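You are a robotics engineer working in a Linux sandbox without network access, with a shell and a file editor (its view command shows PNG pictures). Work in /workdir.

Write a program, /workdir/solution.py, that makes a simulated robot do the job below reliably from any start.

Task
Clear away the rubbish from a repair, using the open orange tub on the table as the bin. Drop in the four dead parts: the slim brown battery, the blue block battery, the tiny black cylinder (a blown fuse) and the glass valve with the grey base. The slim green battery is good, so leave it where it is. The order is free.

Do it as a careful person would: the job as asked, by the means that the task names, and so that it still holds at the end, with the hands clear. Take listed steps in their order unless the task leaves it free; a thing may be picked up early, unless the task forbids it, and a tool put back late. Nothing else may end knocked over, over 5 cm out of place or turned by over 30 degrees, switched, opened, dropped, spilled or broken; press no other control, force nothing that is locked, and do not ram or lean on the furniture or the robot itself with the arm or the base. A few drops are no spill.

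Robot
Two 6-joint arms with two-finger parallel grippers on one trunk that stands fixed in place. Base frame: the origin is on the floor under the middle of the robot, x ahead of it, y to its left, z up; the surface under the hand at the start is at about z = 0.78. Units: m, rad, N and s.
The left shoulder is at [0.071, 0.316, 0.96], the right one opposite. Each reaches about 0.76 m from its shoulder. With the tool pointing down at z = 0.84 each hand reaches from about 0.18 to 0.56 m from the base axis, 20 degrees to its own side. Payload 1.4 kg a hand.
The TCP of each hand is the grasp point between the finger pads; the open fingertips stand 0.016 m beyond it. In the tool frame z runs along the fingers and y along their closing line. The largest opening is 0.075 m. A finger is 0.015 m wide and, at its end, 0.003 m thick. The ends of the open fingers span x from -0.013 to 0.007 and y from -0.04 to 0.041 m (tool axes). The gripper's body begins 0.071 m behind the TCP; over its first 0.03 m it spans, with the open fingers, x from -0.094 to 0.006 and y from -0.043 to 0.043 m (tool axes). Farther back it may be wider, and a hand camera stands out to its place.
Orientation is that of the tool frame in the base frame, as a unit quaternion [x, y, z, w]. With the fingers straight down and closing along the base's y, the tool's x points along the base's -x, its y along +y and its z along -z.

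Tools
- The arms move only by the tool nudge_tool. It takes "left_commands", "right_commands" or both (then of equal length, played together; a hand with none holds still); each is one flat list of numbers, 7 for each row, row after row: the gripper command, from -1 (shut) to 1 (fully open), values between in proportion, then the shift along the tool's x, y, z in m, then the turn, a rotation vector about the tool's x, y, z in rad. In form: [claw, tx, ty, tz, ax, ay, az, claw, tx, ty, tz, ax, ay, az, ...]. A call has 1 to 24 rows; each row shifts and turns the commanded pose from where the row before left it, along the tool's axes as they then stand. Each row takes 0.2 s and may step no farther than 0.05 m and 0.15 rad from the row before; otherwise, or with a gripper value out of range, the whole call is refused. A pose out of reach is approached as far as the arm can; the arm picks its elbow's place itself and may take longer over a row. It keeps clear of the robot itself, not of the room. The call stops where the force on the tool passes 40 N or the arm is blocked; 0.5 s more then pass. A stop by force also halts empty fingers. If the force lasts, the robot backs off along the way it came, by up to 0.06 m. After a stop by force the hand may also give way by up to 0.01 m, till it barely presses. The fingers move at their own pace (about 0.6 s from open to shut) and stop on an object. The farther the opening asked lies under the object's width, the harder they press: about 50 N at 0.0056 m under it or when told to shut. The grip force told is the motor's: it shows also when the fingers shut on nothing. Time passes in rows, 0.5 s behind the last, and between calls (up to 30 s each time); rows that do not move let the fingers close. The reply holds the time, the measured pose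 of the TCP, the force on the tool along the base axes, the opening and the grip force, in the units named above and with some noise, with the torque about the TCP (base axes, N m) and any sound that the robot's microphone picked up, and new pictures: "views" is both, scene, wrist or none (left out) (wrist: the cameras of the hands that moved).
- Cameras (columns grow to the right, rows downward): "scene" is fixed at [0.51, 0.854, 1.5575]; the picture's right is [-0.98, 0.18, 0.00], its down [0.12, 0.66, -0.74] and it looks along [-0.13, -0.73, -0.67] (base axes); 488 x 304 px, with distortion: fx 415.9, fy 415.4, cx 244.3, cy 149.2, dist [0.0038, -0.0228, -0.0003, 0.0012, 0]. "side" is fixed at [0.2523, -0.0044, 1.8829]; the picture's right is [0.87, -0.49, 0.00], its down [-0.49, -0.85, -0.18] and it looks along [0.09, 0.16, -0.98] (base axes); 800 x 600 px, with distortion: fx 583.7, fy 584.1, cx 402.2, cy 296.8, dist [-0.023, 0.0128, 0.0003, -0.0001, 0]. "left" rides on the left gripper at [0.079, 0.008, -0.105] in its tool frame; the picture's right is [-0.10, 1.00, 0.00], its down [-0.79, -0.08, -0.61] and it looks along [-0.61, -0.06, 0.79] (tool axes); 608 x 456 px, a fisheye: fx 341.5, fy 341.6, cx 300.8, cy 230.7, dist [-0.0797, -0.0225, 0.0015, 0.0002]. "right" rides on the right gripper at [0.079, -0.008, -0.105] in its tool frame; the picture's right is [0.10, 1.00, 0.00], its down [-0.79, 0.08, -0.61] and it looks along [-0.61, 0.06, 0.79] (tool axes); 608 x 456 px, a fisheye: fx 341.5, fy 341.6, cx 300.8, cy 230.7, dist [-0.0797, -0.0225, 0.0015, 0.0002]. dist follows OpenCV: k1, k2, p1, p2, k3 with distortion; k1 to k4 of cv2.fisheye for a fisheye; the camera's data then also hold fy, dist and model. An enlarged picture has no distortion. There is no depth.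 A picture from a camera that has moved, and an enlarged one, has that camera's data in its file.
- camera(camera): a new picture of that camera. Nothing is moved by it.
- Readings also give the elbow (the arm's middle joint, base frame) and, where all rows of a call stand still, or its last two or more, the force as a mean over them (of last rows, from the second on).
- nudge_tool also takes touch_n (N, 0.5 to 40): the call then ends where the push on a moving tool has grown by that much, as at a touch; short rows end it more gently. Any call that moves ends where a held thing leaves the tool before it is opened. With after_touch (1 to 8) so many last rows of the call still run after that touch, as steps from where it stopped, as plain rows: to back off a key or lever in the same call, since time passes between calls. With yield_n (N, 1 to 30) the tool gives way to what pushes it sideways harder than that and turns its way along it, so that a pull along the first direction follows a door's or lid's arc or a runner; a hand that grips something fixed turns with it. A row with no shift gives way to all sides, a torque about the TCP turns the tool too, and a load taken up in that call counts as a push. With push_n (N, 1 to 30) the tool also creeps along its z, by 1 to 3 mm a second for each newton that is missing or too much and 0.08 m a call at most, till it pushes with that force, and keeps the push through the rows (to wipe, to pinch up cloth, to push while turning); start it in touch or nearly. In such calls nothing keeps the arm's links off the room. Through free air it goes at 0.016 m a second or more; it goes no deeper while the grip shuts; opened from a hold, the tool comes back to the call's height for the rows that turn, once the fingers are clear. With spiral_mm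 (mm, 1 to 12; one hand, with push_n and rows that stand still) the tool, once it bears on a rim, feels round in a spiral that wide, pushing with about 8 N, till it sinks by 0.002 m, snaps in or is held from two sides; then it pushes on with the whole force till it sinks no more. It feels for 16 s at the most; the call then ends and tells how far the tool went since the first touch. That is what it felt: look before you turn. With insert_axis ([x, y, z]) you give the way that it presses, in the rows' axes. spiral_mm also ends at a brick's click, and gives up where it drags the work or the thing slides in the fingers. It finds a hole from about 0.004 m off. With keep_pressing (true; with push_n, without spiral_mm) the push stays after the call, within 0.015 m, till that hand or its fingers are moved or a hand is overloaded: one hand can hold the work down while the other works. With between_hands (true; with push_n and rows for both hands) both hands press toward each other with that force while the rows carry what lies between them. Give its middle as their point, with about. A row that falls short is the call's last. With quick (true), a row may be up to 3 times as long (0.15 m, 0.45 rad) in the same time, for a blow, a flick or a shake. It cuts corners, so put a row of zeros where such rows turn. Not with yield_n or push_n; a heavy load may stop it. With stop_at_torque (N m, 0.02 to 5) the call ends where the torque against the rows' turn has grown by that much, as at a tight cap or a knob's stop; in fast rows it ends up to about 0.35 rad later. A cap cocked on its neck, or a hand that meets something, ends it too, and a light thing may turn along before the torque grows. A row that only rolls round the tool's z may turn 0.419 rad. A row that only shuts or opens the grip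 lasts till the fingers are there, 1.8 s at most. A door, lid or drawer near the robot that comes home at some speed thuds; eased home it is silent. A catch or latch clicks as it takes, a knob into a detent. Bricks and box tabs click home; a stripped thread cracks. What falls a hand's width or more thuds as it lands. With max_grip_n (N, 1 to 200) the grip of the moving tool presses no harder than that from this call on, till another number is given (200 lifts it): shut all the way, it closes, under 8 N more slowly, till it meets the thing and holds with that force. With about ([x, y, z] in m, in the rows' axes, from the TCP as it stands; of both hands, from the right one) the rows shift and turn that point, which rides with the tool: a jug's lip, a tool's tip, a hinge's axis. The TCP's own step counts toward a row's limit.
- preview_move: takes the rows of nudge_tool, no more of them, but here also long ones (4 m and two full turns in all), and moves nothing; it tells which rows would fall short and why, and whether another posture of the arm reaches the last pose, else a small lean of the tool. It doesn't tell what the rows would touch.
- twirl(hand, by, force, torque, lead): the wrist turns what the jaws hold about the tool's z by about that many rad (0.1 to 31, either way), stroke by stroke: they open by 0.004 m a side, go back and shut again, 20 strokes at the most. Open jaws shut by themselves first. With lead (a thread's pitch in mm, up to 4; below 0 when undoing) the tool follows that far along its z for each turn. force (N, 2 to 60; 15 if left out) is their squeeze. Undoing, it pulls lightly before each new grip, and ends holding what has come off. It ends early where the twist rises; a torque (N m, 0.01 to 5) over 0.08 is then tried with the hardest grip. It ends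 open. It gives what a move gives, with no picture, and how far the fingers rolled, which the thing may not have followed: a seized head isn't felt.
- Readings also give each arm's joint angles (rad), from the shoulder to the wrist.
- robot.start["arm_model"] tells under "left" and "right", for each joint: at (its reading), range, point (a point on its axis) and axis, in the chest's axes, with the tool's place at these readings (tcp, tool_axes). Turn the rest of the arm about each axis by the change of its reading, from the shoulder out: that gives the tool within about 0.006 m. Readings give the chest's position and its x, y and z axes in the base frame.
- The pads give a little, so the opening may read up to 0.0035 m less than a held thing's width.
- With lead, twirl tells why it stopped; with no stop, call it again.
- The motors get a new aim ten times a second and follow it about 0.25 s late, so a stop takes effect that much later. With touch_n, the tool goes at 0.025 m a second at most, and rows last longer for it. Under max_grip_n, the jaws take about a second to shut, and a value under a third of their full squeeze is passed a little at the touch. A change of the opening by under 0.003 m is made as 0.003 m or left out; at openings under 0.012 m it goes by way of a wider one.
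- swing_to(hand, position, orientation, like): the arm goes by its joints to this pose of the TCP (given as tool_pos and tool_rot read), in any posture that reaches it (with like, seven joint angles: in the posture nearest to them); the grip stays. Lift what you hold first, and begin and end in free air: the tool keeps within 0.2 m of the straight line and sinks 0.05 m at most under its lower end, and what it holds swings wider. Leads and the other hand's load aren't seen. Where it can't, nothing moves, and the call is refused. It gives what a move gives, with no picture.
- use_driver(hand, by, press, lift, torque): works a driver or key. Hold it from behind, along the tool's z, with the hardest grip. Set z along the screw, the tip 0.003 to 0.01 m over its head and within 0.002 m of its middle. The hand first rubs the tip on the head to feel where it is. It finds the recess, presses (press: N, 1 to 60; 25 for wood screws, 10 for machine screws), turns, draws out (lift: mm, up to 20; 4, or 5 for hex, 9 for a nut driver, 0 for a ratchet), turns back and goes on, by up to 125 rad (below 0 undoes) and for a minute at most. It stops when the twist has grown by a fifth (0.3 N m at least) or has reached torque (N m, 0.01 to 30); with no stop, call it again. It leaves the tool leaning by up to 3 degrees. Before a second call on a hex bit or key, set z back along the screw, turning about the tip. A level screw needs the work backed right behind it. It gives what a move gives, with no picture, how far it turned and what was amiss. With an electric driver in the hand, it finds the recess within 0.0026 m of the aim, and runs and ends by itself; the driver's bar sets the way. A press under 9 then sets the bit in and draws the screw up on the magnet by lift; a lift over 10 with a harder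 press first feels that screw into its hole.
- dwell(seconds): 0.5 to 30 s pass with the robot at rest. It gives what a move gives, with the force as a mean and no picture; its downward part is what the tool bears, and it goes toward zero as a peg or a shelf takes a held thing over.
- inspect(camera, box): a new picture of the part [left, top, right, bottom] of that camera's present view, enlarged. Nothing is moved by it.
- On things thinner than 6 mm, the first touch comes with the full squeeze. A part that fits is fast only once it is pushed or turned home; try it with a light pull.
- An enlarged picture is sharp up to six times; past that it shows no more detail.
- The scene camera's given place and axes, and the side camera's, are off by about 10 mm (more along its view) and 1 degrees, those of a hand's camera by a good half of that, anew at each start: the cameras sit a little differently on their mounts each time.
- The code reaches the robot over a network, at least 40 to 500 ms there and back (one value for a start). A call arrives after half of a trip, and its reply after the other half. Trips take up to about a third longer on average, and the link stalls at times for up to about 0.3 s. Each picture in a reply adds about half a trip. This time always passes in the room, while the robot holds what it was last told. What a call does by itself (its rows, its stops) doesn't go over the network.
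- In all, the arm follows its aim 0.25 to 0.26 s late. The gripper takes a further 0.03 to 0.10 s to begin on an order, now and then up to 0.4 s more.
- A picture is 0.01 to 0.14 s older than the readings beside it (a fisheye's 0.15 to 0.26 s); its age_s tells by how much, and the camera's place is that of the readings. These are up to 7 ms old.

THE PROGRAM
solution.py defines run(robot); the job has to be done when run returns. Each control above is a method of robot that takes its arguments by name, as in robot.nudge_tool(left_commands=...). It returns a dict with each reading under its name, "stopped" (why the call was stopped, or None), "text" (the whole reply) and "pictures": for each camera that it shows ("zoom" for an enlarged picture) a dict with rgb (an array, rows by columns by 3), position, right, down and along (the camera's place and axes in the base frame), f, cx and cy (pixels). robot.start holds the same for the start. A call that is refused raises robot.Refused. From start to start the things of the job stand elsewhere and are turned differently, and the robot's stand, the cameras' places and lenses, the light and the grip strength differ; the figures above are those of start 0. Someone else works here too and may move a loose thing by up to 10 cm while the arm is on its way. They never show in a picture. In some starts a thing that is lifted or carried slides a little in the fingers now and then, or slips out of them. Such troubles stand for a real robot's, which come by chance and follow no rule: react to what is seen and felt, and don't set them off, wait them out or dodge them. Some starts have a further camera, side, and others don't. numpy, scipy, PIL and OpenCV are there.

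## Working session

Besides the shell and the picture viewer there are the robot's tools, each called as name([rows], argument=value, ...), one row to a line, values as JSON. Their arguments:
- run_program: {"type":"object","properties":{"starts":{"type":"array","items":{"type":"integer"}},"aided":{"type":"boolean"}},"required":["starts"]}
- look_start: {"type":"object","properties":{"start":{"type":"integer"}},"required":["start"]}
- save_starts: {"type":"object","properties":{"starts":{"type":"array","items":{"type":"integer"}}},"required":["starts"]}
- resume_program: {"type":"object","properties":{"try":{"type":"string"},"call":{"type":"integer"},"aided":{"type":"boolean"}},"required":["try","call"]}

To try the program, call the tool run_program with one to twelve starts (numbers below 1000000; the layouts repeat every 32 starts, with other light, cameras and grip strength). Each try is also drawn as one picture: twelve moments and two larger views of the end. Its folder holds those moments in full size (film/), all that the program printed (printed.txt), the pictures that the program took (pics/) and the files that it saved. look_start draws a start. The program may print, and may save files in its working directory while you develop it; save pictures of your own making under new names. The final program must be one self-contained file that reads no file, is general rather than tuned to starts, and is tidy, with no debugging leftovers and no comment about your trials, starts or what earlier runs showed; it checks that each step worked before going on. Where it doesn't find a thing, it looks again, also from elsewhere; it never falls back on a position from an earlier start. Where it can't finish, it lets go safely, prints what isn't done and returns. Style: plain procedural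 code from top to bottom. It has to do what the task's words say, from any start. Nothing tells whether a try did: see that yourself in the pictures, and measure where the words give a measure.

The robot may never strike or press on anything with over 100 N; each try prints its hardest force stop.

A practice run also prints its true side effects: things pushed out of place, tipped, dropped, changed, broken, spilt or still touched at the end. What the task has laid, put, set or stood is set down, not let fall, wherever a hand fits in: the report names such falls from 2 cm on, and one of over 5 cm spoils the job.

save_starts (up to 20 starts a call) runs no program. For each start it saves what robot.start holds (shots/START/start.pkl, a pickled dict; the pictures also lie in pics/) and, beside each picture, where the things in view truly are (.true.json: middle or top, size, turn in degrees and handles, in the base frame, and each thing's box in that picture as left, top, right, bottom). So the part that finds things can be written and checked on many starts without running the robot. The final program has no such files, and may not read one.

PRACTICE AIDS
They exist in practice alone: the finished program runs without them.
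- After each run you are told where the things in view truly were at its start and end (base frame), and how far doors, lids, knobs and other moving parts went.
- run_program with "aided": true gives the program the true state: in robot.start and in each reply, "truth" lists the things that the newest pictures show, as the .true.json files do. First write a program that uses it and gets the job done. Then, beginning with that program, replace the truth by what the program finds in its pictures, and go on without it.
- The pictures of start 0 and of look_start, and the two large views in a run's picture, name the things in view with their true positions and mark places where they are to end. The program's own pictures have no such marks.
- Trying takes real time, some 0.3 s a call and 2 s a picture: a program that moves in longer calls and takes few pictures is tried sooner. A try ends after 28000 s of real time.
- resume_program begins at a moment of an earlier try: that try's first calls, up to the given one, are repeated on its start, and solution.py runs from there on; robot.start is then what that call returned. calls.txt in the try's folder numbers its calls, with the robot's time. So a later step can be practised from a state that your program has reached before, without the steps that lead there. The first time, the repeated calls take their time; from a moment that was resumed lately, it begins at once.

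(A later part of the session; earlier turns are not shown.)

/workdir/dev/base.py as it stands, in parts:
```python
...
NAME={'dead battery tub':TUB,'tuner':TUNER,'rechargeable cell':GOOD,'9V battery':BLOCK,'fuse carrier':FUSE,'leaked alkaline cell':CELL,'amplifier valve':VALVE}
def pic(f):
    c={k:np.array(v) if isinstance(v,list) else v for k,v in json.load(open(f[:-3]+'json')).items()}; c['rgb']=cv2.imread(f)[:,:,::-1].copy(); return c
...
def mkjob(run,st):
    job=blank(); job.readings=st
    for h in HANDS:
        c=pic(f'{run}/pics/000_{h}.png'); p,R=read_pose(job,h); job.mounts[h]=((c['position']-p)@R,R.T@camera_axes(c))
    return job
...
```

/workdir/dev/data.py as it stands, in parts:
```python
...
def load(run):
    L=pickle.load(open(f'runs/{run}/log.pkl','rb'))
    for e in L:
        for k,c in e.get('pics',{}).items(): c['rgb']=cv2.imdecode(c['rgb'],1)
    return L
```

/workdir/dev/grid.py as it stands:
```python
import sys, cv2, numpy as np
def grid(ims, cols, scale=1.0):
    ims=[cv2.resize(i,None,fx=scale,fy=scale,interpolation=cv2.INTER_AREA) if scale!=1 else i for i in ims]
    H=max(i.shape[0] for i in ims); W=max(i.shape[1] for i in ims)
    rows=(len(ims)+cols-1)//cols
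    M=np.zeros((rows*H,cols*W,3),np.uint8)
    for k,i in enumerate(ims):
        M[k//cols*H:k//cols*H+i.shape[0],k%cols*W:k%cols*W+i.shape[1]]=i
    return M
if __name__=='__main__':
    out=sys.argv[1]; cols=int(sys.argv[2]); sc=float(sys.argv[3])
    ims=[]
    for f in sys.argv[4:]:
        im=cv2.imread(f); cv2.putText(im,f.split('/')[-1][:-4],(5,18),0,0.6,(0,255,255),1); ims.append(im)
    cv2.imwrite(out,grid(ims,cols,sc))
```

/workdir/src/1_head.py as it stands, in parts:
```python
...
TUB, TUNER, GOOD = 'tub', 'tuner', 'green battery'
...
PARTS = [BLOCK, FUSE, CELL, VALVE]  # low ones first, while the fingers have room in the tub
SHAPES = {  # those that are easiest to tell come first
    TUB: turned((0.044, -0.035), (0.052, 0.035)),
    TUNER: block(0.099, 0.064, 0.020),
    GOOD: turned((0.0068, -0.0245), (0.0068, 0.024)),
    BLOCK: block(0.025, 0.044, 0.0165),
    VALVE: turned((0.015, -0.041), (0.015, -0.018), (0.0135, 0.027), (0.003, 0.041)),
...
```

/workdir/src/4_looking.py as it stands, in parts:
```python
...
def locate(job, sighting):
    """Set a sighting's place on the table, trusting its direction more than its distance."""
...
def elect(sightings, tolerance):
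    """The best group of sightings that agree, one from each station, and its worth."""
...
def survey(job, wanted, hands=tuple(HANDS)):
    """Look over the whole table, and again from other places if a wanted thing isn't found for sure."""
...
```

```bash
cd /workdir && cat src/5_planning.py; cat dev/base.py dev/plan1.py
```

```text
# ---------------------------------------------------------------- planning

CARRY = TABLE + 0.105  # hand and load stay above this on their way
PAD = np.array([-0.004, 0, 0.006])  # the point between the pads that is brought to a part
SIGHT_LINE = np.linspace(PAD, [0.079, 0, -0.105], 16)


def cells(points):
    """Column and row in a relief, whose cells are millimetres."""
    return np.clip(np.round(points[..., :2] * 1000 + [0, 800]), 0, [999, 1599]).astype(np.int32)


def relief(job, margin, without=None):
    """Map of the heights that the hand has to stay above, with this margin round all that stands on the table."""
    solids = [(points_of(thing), True) for name, thing in job.things.items() if name not in (TUB, without)]
    solids.append((ROBOT_PLATE, True))
    if TUB in job.things:
        tub = job.things[TUB]
        solids += [(tub.centre + points, True) for points in job.rubbish]
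        base, rim = SHAPES[TUB].reshape(2, -1, 3)
        solids += [(tub.centre + ring * [0.98, 0.98, 1], False) for ring in np.linspace(base, rim, 8)]
        solids.append((tub.centre + base, True))
    heights = np.full((1600, 1000), TABLE, np.float32)
    for points, filled in sorted(solids, key=lambda solid: solid[0][:, 2].max()):
        hull, top = cv2.convexHull(cells(points)), float(points[:, 2].max() + 0.004)
        cv2.polylines(heights, [hull], True, top, 1 + round(2000 * margin))
        if filled:
            cv2.fillConvexPoly(heights, hull, top)
    return heights


def clearance(heights, places, axes, points):
    """How far the tool could sink from each pose before one of these points, which ride with it, is stopped."""
    at = places[..., None, :] + points @ np.swapaxes(axes, -1, -2)
    column, row = np.moveaxis(cells(at), -1, 0)
    return (at[..., 2] - heights[row, column]).min(-1)


def leeway(job, hand, places, axes):
    """How far the joints stay from their limits, for each pose."""
    joints = readings_for(job, hand, places, axes)
    return np.minimum(joints - JOINT_LOW, JOINT_HIGH - joints).min(-1)


def bearing(hand, place):
    x, y, _ = place - shoulder(hand)
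    return np.arctan2(y, x)


def between(places):
    """Places along the straight stretches from each of these to the next."""
    return np.concatenate([np.linspace(a, b, 4) for a, b in zip(places, places[1:])])


def plan_grips(job, hand, part):
    """For each slant of the hand, the best way to take a part with the closing line level."""
    body = points_of(part)
    top = body[:, 2].max()
    outward = bearing(hand, part.centre)
    headings = (outward + np.radians(np.arange(-105, 106, 15)) if is_round(part)
                else part.heading + np.arange(4) * np.pi / 2)
    plans = {}
    for trouble, (room, margin) in enumerate([(0.026, 0.012), (0.02, 0.006), (0.014, 0.003)]):
        heights = relief(job, margin, without=part.name)
        for pitch in np.radians(np.arange(-15, 66, 5)):
            for heading in headings:
                axes = turn('ZY', heading, -pitch) @ DOWNWARD
                width = np.ptp(body @ axes[:, 1])
                opening = min(width + room, WIDEST)
                points = hand_points(opening)
                tips = (finger_points(1, opening) @ axes[2]).min()
                place = np.append(part.centre[:2], TABLE + 0.62 * (top - TABLE)) - axes @ PAD
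                place[2] = max(place[2], TABLE + min(0.005, 0.2 * (top - TABLE)) - tips)
                away = (np.array([0, 0, 1]) - axes[:, 2]) / (1 - axes[2, 2])
                places = place + np.outer([CARRY - TABLE, top + 0.008 - place[2] - tips, 0], away)
                slack = leeway(job, hand, places, axes).min()
                load = (body - place) @ axes
                if (width > 0.06 or slack < 0.04 or clearance(heights, between(places), axes, points).min() < 0
                        or clearance(heights, between(places)[:-2], axes, load).min() < 0):
                    continue
                cost = (trouble + abs(pitch - 0.2) + 0.5 * (1 - np.cos(heading - outward)) + 40 * width
                        + ramp(slack, 0.2, 0.04) + 1.5 * (clearance(heights, place, axes, SIGHT_LINE) < 0))
                if pitch not in plans or cost < plans[pitch].cost:
                    plans[pitch] = SimpleNamespace(
                        hand=hand, name=part.name, anchor=part.centre.copy(), axes=axes, places=places, cost=cost,
                        opening=opening, outline=points, points=load, width=width, up=axes[2])
    return list(plans.values())


def plan_release(job, load, spots, target, most_tilt):
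    """The best way to bring a load straight down onto one of these spots and to open the fingers there."""
    hand = load.hand
    heading, pitch, roll = np.radians(np.mgrid[-60:61:20, 0:71:5, -40:41:40].reshape(3, -1))
    axes = turn('ZYZ', bearing(hand, spots.mean(0)) + heading, -pitch, roll) @ DOWNWARD
    tilt = np.arccos(np.clip(axes[:, 2] @ load.up, -1, 1))
    opening = min(load.width + 0.01, WIDEST)
    points = np.vstack([hand_points(opening), load.points])
    which, spot = np.indices((len(axes), len(spots))).reshape(2, -1)
    high = spots[spot] - axes[which] @ load.points.mean(0)
    high[:, 2] = CARRY - (axes[:, 2] @ load.points.T).min(1)[which] - 0.01
    keep = (leeway(job, hand, high, axes[which]) > 0.04) & (tilt[which] < most_tilt)
    which, high = which[keep], high[keep]
    sink = clearance(relief(job, 0.006), high, axes[which], points) - 0.003
    low = high - np.outer(sink, [0, 0, 1])
    fall = CARRY - 0.01 - sink - TABLE
    slack = leeway(job, hand, np.stack([high, low]), axes[which]).min(0)
    cost = (100 * fall + 40 * np.ptp(SHAPES[load.name][:, 2]) * tilt[which] + ramp(slack, 0.2, 0.04)
            + (0.5 * abs(roll) + 0.3 * abs(heading) + 0.5 * pitch)[which])
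    cost[(slack < 0.04) | (fall > 0.04)] = np.inf
    if not np.isfinite(cost).any():
        return None
    k = cost.argmin()
    chosen = axes[which[k]]
    outward = bearing(hand, high[k])
    short = high[k] - 0.06 * np.array([np.cos(outward), np.sin(outward), 0])
    short[2] = CARRY + 0.005 - (points @ chosen[2]).min()
    return SimpleNamespace(
        hand=hand, name=target, anchor=job.things[target].centre.copy() if target else None, axes=chosen,
        places=np.array([short, high[k], low[k]]), cost=cost[k], opening=opening, outline=points, fall=fall[k])


def plan_into_tub(job, load):
    spots = np.mgrid[-3:4, -3:4, 0:1].reshape(3, -1).T * 0.009
    spots = spots[np.linalg.norm(spots, axis=1) < 0.03]
    return plan_release(job, load, job.things[TUB].centre + spots, TUB, np.inf)


def plan_hand_over(job, load):
    """A way to stand the load on the table where the other hand can take it."""
    other = next(hand for hand in HANDS if hand != load.hand)
    spots = np.mgrid[0.3:0.56:0.02, -0.14:0.15:0.02, TABLE:TABLE:1j].reshape(3, -1).T
    table = cv2.convexHull(cells(np.array([sighting.thing.centre for sighting in job.sightings])))
    column, row = cells(spots).T
    spots = spots[(relief(job, 0.045, without=load.name)[row, column] < TABLE + 0.001)
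                  & (np.linalg.norm((spots - shoulder(other))[:, :2], axis=1) < 0.56)
                  & [cv2.pointPolygonTest(table, (float(c), float(r)), False) > 0 for c, r in zip(column, row)]]
    return plan_release(job, load, spots, None, 0.03) if len(spots) else None


def choose_grip(job, part):
    """The grip that suits both the part's place and the tub; failing that, one to hand the part over with."""
    grips = sorted((g for hand in HANDS for g in plan_grips(job, hand, part)), key=lambda g: g.cost)
    best, best_cost = None, np.inf
    for grip in grips:
        if grip.cost < best_cost:
            release = plan_into_tub(job, grip)
            if release and grip.cost + release.cost < best_cost:
                best, best_cost = grip, grip.cost + release.cost
    return best or next((grip for grip in grips if plan_hand_over(job, grip)), None)
import sys,time,glob,json,pickle,os; sys.path.insert(0,'dev')
from grid import grid
for f in sorted(glob.glob('src/*.py')): exec(compile(open(f).read(),f,'exec'))
np.set_printoptions(precision=3,suppress=True,linewidth=200)
NAME={'dead battery tub':TUB,'tuner':TUNER,'rechargeable cell':GOOD,'9V battery':BLOCK,'fuse carrier':FUSE,'leaked alkaline cell':CELL,'amplifier valve':VALVE}
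def pic(f):
    c={k:np.array(v) if isinstance(v,list) else v for k,v in json.load(open(f[:-3]+'json')).items()}; c['rgb']=cv2.imread(f)[:,:,::-1].copy(); return c
class Fake:
    def camera(s,camera): return {'pictures':{camera:s.p}}
    def inspect(s,camera,box): return {'pictures':{'zoom':s.p}}
def crop(v,body,text,col=(255,255,255),size=150):
    px=project(v,outline(v,body)[0]); c=(px.min(0)+px.max(0))/2; k=size/(np.ptp(px,axis=0).max()*1.3+16)
    M=np.array([[k,0,size/2-k*c[0]],[0,k,size/2-k*c[1]]]); im=cv2.warpAffine(np.clip(v.rgb[:,:,::-1]*1.4,0,255).astype(np.uint8),M,(size,size),flags=cv2.INTER_CUBIC)
    for p in px: cv2.circle(im,tuple((k*(p-c)+size/2).round().astype(int)),0,(0,255,255),-1)
    cv2.putText(im,text,(2,12),0,.45,col); return im
def blank(): return SimpleNamespace(robot=Fake(),errors={h:np.zeros(15) for h in HANDS},mounts={},load=None,sightings=[],fingertips={h:[] for h in HANDS},things={},rubbish=[],done=[],openings={})
def mkjob(run,st):
    job=blank(); job.readings=st
    for h in HANDS:
        c=pic(f'{run}/pics/000_{h}.png'); p,R=read_pose(job,h); job.mounts[h]=((c['position']-p)@R,R.T@camera_axes(c))
    return job
def layout(s):
    th={}
    for f in glob.glob(f'shots/{s}/pics/*.true.json'):
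        for t in json.load(open(f))['things']:
            if t['name'] in NAME: th.setdefault(NAME[t['name']],resting(NAME[t['name']],t['centre'],0,np.radians(t['yaw'])))
    return th
from base import *
def ang(h,p):
    z=p.axes[:,2]; return 'pitch %2.0f head %4.0f ytilt %3.0f'%(np.degrees(np.arccos(-z[2])),np.degrees((np.arctan2(-p.axes[0,1],p.axes[1,1])-bearing(h,p.places[-1])+np.pi)%(2*np.pi)-np.pi),np.degrees(np.arcsin(p.axes[2,1])))
for s in map(int,sys.argv[1:]) if len(sys.argv)>1 else range(32):
    job=blank(); job.things=layout(s); t0=time.time(); out=[]
    for n in PARTS:
        for again in range(2):
            g=choose_grip(job,job.things[n])
            if not g: out.append(n[:4]+' NO GRIP'); job.things.pop(n); break
            job.things.pop(n); r=plan_into_tub(job,g) 
            if not r:
                r=plan_hand_over(job,g); c=r.places[-1]+r.axes@g.points.mean(0); job.things[n]=resting(n,c,0,0); out.append(n[:4]+' RELAY '+g.hand[0]+str(c.round(2))); continue
            job.rubbish.append(r.places[-1]+g.points@r.axes.T-job.things[TUB].centre-[0,0,r.fall-0.004])
            path=pose_of(g.hand,np.linspace(readings_for(job,g.hand,g.places[0],g.axes),readings_for(job,g.hand,r.places[0],r.axes),20))
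            low=(path[0][:,None]+r.outline@path[1].transpose(0,2,1))[...,2].min()
            out.append('%s %s g%.0f c%.1f r%.0f/%.0f f%.0f z%.0f'%(n[:4],g.hand[0],np.degrees(np.arccos(-g.axes[2,2])),g.cost,np.degrees(np.arccos(-r.axes[2,2])),np.degrees(np.arccos(min(1,r.axes[2]@g.up))),r.fall*1000-4,(low-TABLE)*1000)); break
    print(s,' | '.join(out),'%.0fs'%(time.time()-t0),flush=True)
```

View /workdir/start0/pics/000_side.png

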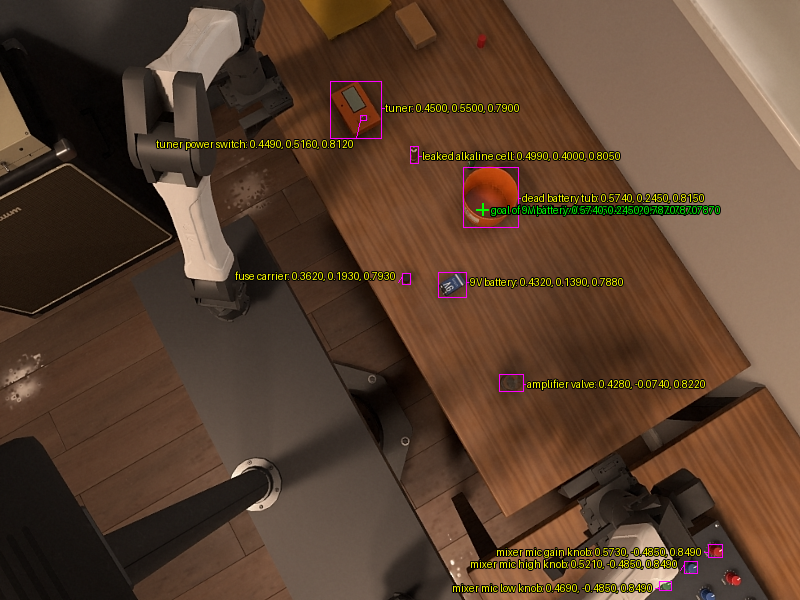

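```bash
cd /workdir && cat dev/exp3.py dev/ev2.py; ls runs/007_start14 runs/007_start14/pics | head -80; cat runs/007_start14/calls.txt | head -30
```

```text
import pickle
TILES=[[20,0,280,260],[174,0,434,260],[328,0,588,260]]
def run(robot):
    job=SimpleNamespace(robot=robot,readings=robot.start,errors={h:np.zeros(15) for h in HANDS},openings={h:WIDEST for h in HANDS},mounts={h:(np.zeros(3),np.eye(3)) for h in HANDS})
    T={t['name']:t for t in robot.start['truth']}
    for h in HANDS:
        p,R=true_pose(job,h); glide(job,h,p+[0,0,0.06],R,pace=0.03); travel(job,h,own_side(h,PARKED))
    for h in HANDS:
        for q in SURVEYS[0]:
            q=own_side(h,q); st=travel(job,h,q)
            print(h,st,(joints_for(h,*read_pose(job,h))-q).round(3))
            r=robot.camera(camera=h); T.update({t['name']:t for t in r['truth']})
            for b in TILES: robot.inspect(camera=h,box=b)
        travel(job,h,own_side(h,PARKED))
    pickle.dump(dict(truth=T,start={k:v for k,v in robot.start.items() if k!='pictures'}),open('truth.pkl','wb'))
import sys,time,glob,json,pickle,os; sys.path.insert(0,'dev')
from grid import grid
for f in ('1_head','2_vision','3_motion','4_looking'): exec(open(f'src/{f}.py').read())
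np.set_printoptions(precision=3,suppress=True,linewidth=200)
NAME={'dead battery tub':TUB,'tuner':TUNER,'rechargeable cell':GOOD,'9V battery':BLOCK,'fuse carrier':FUSE,'leaked alkaline cell':CELL,'amplifier valve':VALVE}
def pic(f):
    c={k:np.array(v) if isinstance(v,list) else v for k,v in json.load(open(f[:-3]+'json')).items()}; c['rgb']=cv2.imread(f)[:,:,::-1].copy(); return c
class Fake:
    def camera(s,camera): return {'pictures':{camera:s.p}}
    def inspect(s,camera,box): return {'pictures':{'zoom':s.p}}
def crop(v,s,text,col,size=150):
    px=project(v,outline(v,s.measured+SHAPES[s.name]@s.axes.T)[0]); c=(px.min(0)+px.max(0))/2; k=size/(np.ptp(px,axis=0).max()*1.3+16)
    M=np.array([[k,0,size/2-k*c[0]],[0,k,size/2-k*c[1]]]); im=cv2.warpAffine(np.clip(v.rgb[:,:,::-1]*1.4,0,255).astype(np.uint8),M,(size,size),flags=cv2.INTER_CUBIC)
    for p in px: cv2.circle(im,tuple((k*(p-c)+size/2).round().astype(int)),0,(0,255,255),-1)
    cv2.putText(im,text,(2,12),0,.45,col); return im
def mkjob(run,st):
    job=SimpleNamespace(robot=Fake(),readings=st,errors={h:np.zeros(15) for h in HANDS},mounts={},load=None,sightings=[],fingertips={h:[] for h in HANDS},things={})
    for h in HANDS:
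        c=pic(f'{run}/pics/000_{h}.png'); p,R=read_pose(job,h); job.mounts[h]=((c['position']-p)@R,R.T@camera_axes(c))
    return job
if __name__=='__main__':
  ims=[]; SAVE={}
  for s in map(int,sys.argv[1:]):
    t0=time.time(); run=f'runs/007_start{s}'; D=pickle.load(open(run+'/truth.pkl','rb')); job=mkjob(run,D['start'])
    T={NAME[n]:t for n,t in D['truth'].items() if n in NAME}; views=[]; stop=0
    for f in sorted(glob.glob(run+'/pics/*.png')):
        b=os.path.basename(f)[:-4]
        if b.startswith('000'): continue
        job.robot.p=pic(f)
        if b[4:] in HANDS: h=b[4:]; stop+=1; v=take_view(job,h)
        else: v=take_view(job,h,1)
        v.stop=stop; views.append(v)
    for h in HANDS:
        raw=[v for v in views if v.hand==h and v.dist is not None]
        job.fingertips[h]=[(fingertip(sd),ray(raw[0],find_fingertip(raw,sd))@raw[0].axes) for sd in (1,-1)]
    calibrate(job)
    for v in views: place_view(job,v); v.visible=np.float32(v.clear)
    print('== start',s,'t %.0f'%(time.time()-t0))
    for n in (TUB,TUNER,GOOD,BLOCK,VALVE,FUSE,CELL):
        S=[x for v in views for x in search(v,v.visible,n) if x.score>0.35]
        g,w=elect(S); g2,w2=elect([x for x in S if not g or not agree(x,g[0])])
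        err=np.linalg.norm((g[0].centre-T[n]['centre'])[:2]) if g and n in T else -1
        print('  %-6s w %.2f p%s'%(n[:6],w,g[0].posture if g else '-'),np.array([x.score for x in g]).round(2),'zoom',sum(x.view.dist is None for x in g),'err %.3f'%err,'| 2nd %.2f'%w2,g2 and ('p%d d %.2f'%(g2[0].posture,np.linalg.norm(g2[0].centre-g[0].centre))))
        if g2 and (np.linalg.norm(g2[0].centre-g[0].centre)>0.06): ims.append(crop(g2[0].view,g2[0],'%d F %s%d %.2f'%(s,n[:4],g2[0].posture,g2[0].score),(0,0,255)))
        if g:
            ims.append(crop(g[-1].view,g[-1],'%d %s %.2f'%(s,n[:4],g[-1].score),(255,255,255)))
            th=resting(n,g[0].centre,g[0].posture,g[0].heading); job.things[n]=th
            for x in g: record(job,x,th)
            for x in S:
                if agree(x,g[0]): x.view.visible[silhouette(x.view,x.measured+SHAPES[n]@x.axes.T,0.002)]=0
    t1=time.time(); calibrate(job)
    print('  after BA',{n[:4]:(1000*(t.centre-T[n]['centre'])[:2]).round(0).tolist() for n,t in job.things.items() if n in T},'t %.0f %.1f'%(t1-t0,time.time()-t1))
    SAVE[s]=(job.mounts,job.fingertips,job.sightings,T)
  pickle.dump(SAVE,open('dev/sight.pkl','wb'))
  cv2.imwrite('dev/v.png',grid(ims[:72],12))
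runs/007_start14:
calls.txt
film
film.png
pics
printed.txt
solution.py
truth.pkl

runs/007_start14/pics:
000_left.json
000_left.png
000_right.json
000_right.png
000_scene.json
000_scene.png
000_side.json
000_side.png
008_left.json
008_left.png
009_zoom.json
009_zoom.png
010_zoom.json
010_zoom.png
011_zoom.json
011_zoom.png
014_left.json
014_left.png
015_zoom.json
015_zoom.png
016_zoom.json
016_zoom.png
017_zoom.json
017_zoom.png
020_left.json
020_left.png
021_zoom.json
021_zoom.png
022_zoom.json
022_zoom.png
023_zoom.json
023_zoom.png
025_left.json
025_left.png
026_zoom.json
026_zoom.png
027_zoom.json
027_zoom.png
028_zoom.json
028_zoom.png
033_right.json
033_right.png
034_zoom.json
034_zoom.png
035_zoom.json
035_zoom.png
036_zoom.json
036_zoom.png
039_right.json
039_right.png
040_zoom.json
040_zoom.png
041_zoom.json
041_zoom.png
042_zoom.json
042_zoom.png
045_right.json
045_right.png
046_zoom.json
046_zoom.png
047_zoom.json
047_zoom.png
048_zoom.json
048_zoom.png
050_right.json
050_right.png
051_zoom.json
051_zoom.png
052_zoom.json
052_zoom.png
1 1.2 s nudge_tool
2 3.9 s nudge_tool
3 5.3 s nudge_tool
4 7.9 s nudge_tool
5 11.0 s nudge_tool
6 11.1 s camera
7 11.3 s inspect
8 11.5 s inspect
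9 11.7 s inspect
10 16.6 s nudge_tool
11 16.7 s camera
12 16.9 s inspect
13 17.1 s inspect
14 17.3 s inspect
15 22.3 s nudge_tool
16 22.4 s camera
17 22.6 s inspect
18 22.8 s inspect
19 23.0 s inspect
20 25.1 s nudge_tool
21 25.2 s camera
22 25.4 s inspect
23 25.6 s inspect
24 25.8 s inspect
25 31.3 s nudge_tool
26 32.6 s nudge_tool
27 35.6 s nudge_tool
28 35.7 s camera
29 35.9 s inspect
30 36.1 s inspect
```

```bash
cd /workdir && cat > dev/ev7.py <<'EOF'
from base import *
class Replay:
    def __init__(s,run,st): s.files=[f for f in sorted(glob.glob(run+'/pics/*.png')) if not os.path.basename(f).startswith('000')]; s.st=st
    def camera(s,camera): return {'pictures':{camera:pic(s.files.pop(0))}}
    def inspect(s,camera,box): return {'pictures':{'zoom':pic(s.files.pop(0))}}
    def nudge_tool(s,**k): return dict(s.st,stopped=None)
SURVEYS=SURVEYS[:1]
import base; base.SURVEYS=SURVEYS
_id=base.identify
def ident(job,S):
    job.all=S; job.w=_id(job,S); return job.w
base.identify=ident
for s in map(int,sys.argv[1:]):
    t0=time.time(); run=f'runs/007_start{s}'; D=pickle.load(open(run+'/truth.pkl','rb')); job=mkjob(run,D['start']); job.robot=Replay(run,D['start'])
    T={NAME[n]:t for n,t in D['truth'].items() if n in NAME}
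    survey(job,[TUB]+PARTS)
    print('== start',s,'t %.0f'%(time.time()-t0))
    for n in SHAPES:
        th=job.things.get(n)
        rest=[x for x in job.all if x.name==n and (n not in T or np.linalg.norm((locate(job,x).centre-T[n]['centre'])[:2])>0.04)]
        g,w=elect(rest,0.06)
        print('  %-6s w %.2f'%(n[:6],job.w[n]),'p%d'%th.posture if th else '--',(1000*(th.centre-T[n]['centre'])).round(0) if th and n in T else None,'| false %.2f'%w,g and (g[0].posture,g[0].centre.round(2),[k for k in T if np.linalg.norm((g[0].centre-T[k]['centre'])[:2])<0.04]))
EOF
python3 dev/ev7.py 14 20 6 22 & python3 dev/ev7.py 31 9 21 > /tmp/o2; wait; cat /tmp/o2
```

```text
== start 14 t 20
  tub    w 3.95 p0 [-20.  -9.   0.] | false 0.37 (0, array([0.66, 0.07, 0.82]), ['tuner'])
  tuner  w 3.86 p0 [ -7. -18.   0.] | false 0.38 (0, array([0.55, 0.23, 0.79]), [])
  green  w 4.07 p0 [-18. -14.  -1.] | false 0.00 []
  blue b w 3.04 p0 [-16.  -5.   0.] | false 0.00 []
  valve  w 1.22 p0 [-22.  -3.  -1.] | false 0.52 (0, array([ 0.24, -0.21,  0.82]), ['blue block battery'])
  fuse   w 3.31 p0 [-18.  -5.  -0.] | false 0.69 (1, array([ 0.25, -0.22,  0.79]), ['blue block battery'])
  brown  w 2.83 p0 [-14.  -9.  -1.] | false 0.43 (1, array([ 0.38, -0.15,  0.79]), [])
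== start 20 t 16
  tub    w 4.46 p0 [-4.  8.  0.] | false 0.80 (0, array([0.44, 0.58, 0.82]), ['tuner'])
  tuner  w 3.83 p0 [-15.   5.   0.] | false 0.27 (0, array([0.97, 0.91, 0.79]), [])
  green  w 3.44 p0 None | false 3.44 (0, array([0.76, 0.2 , 0.8 ]), [])
  blue b w 3.48 p0 [-4.  8.  0.] | false 0.00 []
  valve  w 1.97 p0 [ 2.  9. -1.] | false 0.14 (1, array([ 0.79, -0.14,  0.8 ]), [])
  fuse   w 4.07 p0 [-1.  7. -0.] | false 0.33 (0, array([0.24, 0.47, 0.79]), [])
  brown  w 2.32 p0 [-7.  8. -1.] | false 0.15 (0, array([ 0.8 , -0.14,  0.8 ]), [])
== start 6 t 18
  tub    w 4.82 p0 [-7. 14.  0.] | false 0.46 (0, array([0.44, 0.59, 0.82]), [])
  tuner  w 3.82 p0 [-23.  11.   0.] | false 0.00 []
  green  w 4.10 p0 [-12.  15.  -1.] | false 0.00 []
  blue b w 2.92 p0 [-13.  11.   0.] | false 0.00 []
  valve  w 2.58 p0 [-1. 13. -1.] | false 0.08 (1, array([ 0.59, -0.09,  0.8 ]), [])
  fuse   w 4.74 p0 [-3.  9. -0.] | false 0.33 (0, array([0.62, 0.2 , 0.79]), ['brown battery', 'green battery'])
  brown  w 2.70 p0 [-11.  15.  -1.] | false 0.38 (1, array([0.65, 0.2 , 0.79]), [])
== start 22 t 18
  tub    w 3.38 p0 [ 2. -2.  0.] | false 0.81 (0, array([0.5 , 0.56, 0.82]), ['tuner'])
  tuner  w 3.49 p0 [-4. -6.  0.] | false 0.32 (0, array([0.31, 0.01, 0.79]), [])
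  green  w 4.74 p0 [-1. -2. -1.] | false 0.00 []
  blue b w 3.63 p0 [ 0. -2.  0.] | false 0.00 []
  valve  w 2.74 p0 [ 3. -2. -1.] | false 0.00 []
  fuse   w 5.42 p0 [ 3. -4. -0.] | false 0.46 (0, array([ 0.23, -0.4 ,  0.79]), [])
  brown  w 2.02 p0 [-3. -4. -1.] | false 0.44 (1, array([ 0.34, -0.07,  0.79]), [])
== start 31 t 19
  tub    w 4.30 p0 [-5. 16.  0.] | false 0.40 (0, array([0.39, 0.49, 0.82]), ['tuner'])
  tuner  w 3.77 p0 [-20.  11.   0.] | false 0.15 (0, array([ 0.57, -0.01,  0.79]), ['tub'])
  green  w 4.07 p0 [-7. 15. -1.] | false 0.00 []
  blue b w 2.09 p0 [-1.  6.  0.] | false 0.00 []
  valve  w 1.29 p0 [ 3. 17. -1.] | false 0.84 (0, array([ 0.28, -0.06,  0.82]), ['blue block battery'])
  fuse   w 4.06 p0 [ 4. 14. -0.] | false 0.77 (0, array([ 0.31, -0.02,  0.79]), ['brown battery'])
  brown  w 2.16 p0 [-3.  8. -1.] | false 0.43 (1, array([ 0.24, -0.1 ,  0.79]), ['blue block battery'])
== start 9 t 20
  tub    w 4.15 p0 [ -4. -13.   0.] | false 1.08 (0, array([0.4 , 0.59, 0.82]), ['tuner'])
  tuner  w 3.91 p0 [  5. -10.   0.] | false 0.14 (0, array([ 0.63, -0.02,  0.79]), ['tub'])
  green  w 3.45 p0 None | false 3.45 (0, array([0.7 , 0.18, 0.8 ]), [])
  blue b w 3.62 p0 [ -2. -11.   0.] | false 0.00 []
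  valve  w 2.72 p0 [ -5. -13.  -1.] | false 0.00 []
  fuse   w 4.76 p0 [ -7. -10.  -0.] | false 0.00 []
  brown  w 2.27 p0 [ -4. -11.  -1.] | false 0.30 (1, array([0.41, 0.48, 0.79]), [])
== start 21 t 18
  tub    w 4.61 p0 [ -5. -14.   0.] | false 0.65 (0, array([0.4 , 0.61, 0.82]), [])
  tuner  w 3.01 p0 [  6. -10.   0.] | false 0.28 (0, array([0.42, 0.63, 0.79]), [])
  green  w 3.39 p0 [  1. -14.  -1.] | false 0.00 []
  blue b w 2.77 p0 [-7. -4.  0.] | false 0.00 []
  valve  w 1.30 p0 [ -9. -13.  -1.] | false 0.30 (0, array([0.29, 0.12, 0.82]), ['blue block battery'])
  fuse   w 4.00 p0 [-6. -7. -0.] | false 0.31 (0, array([ 0.36, -0.29,  0.79]), [])
  brown  w 2.26 p0 [  2. -10.  -1.] | false 0.28 (0, array([ 0.36, -0.29,  0.8 ]), [])
```

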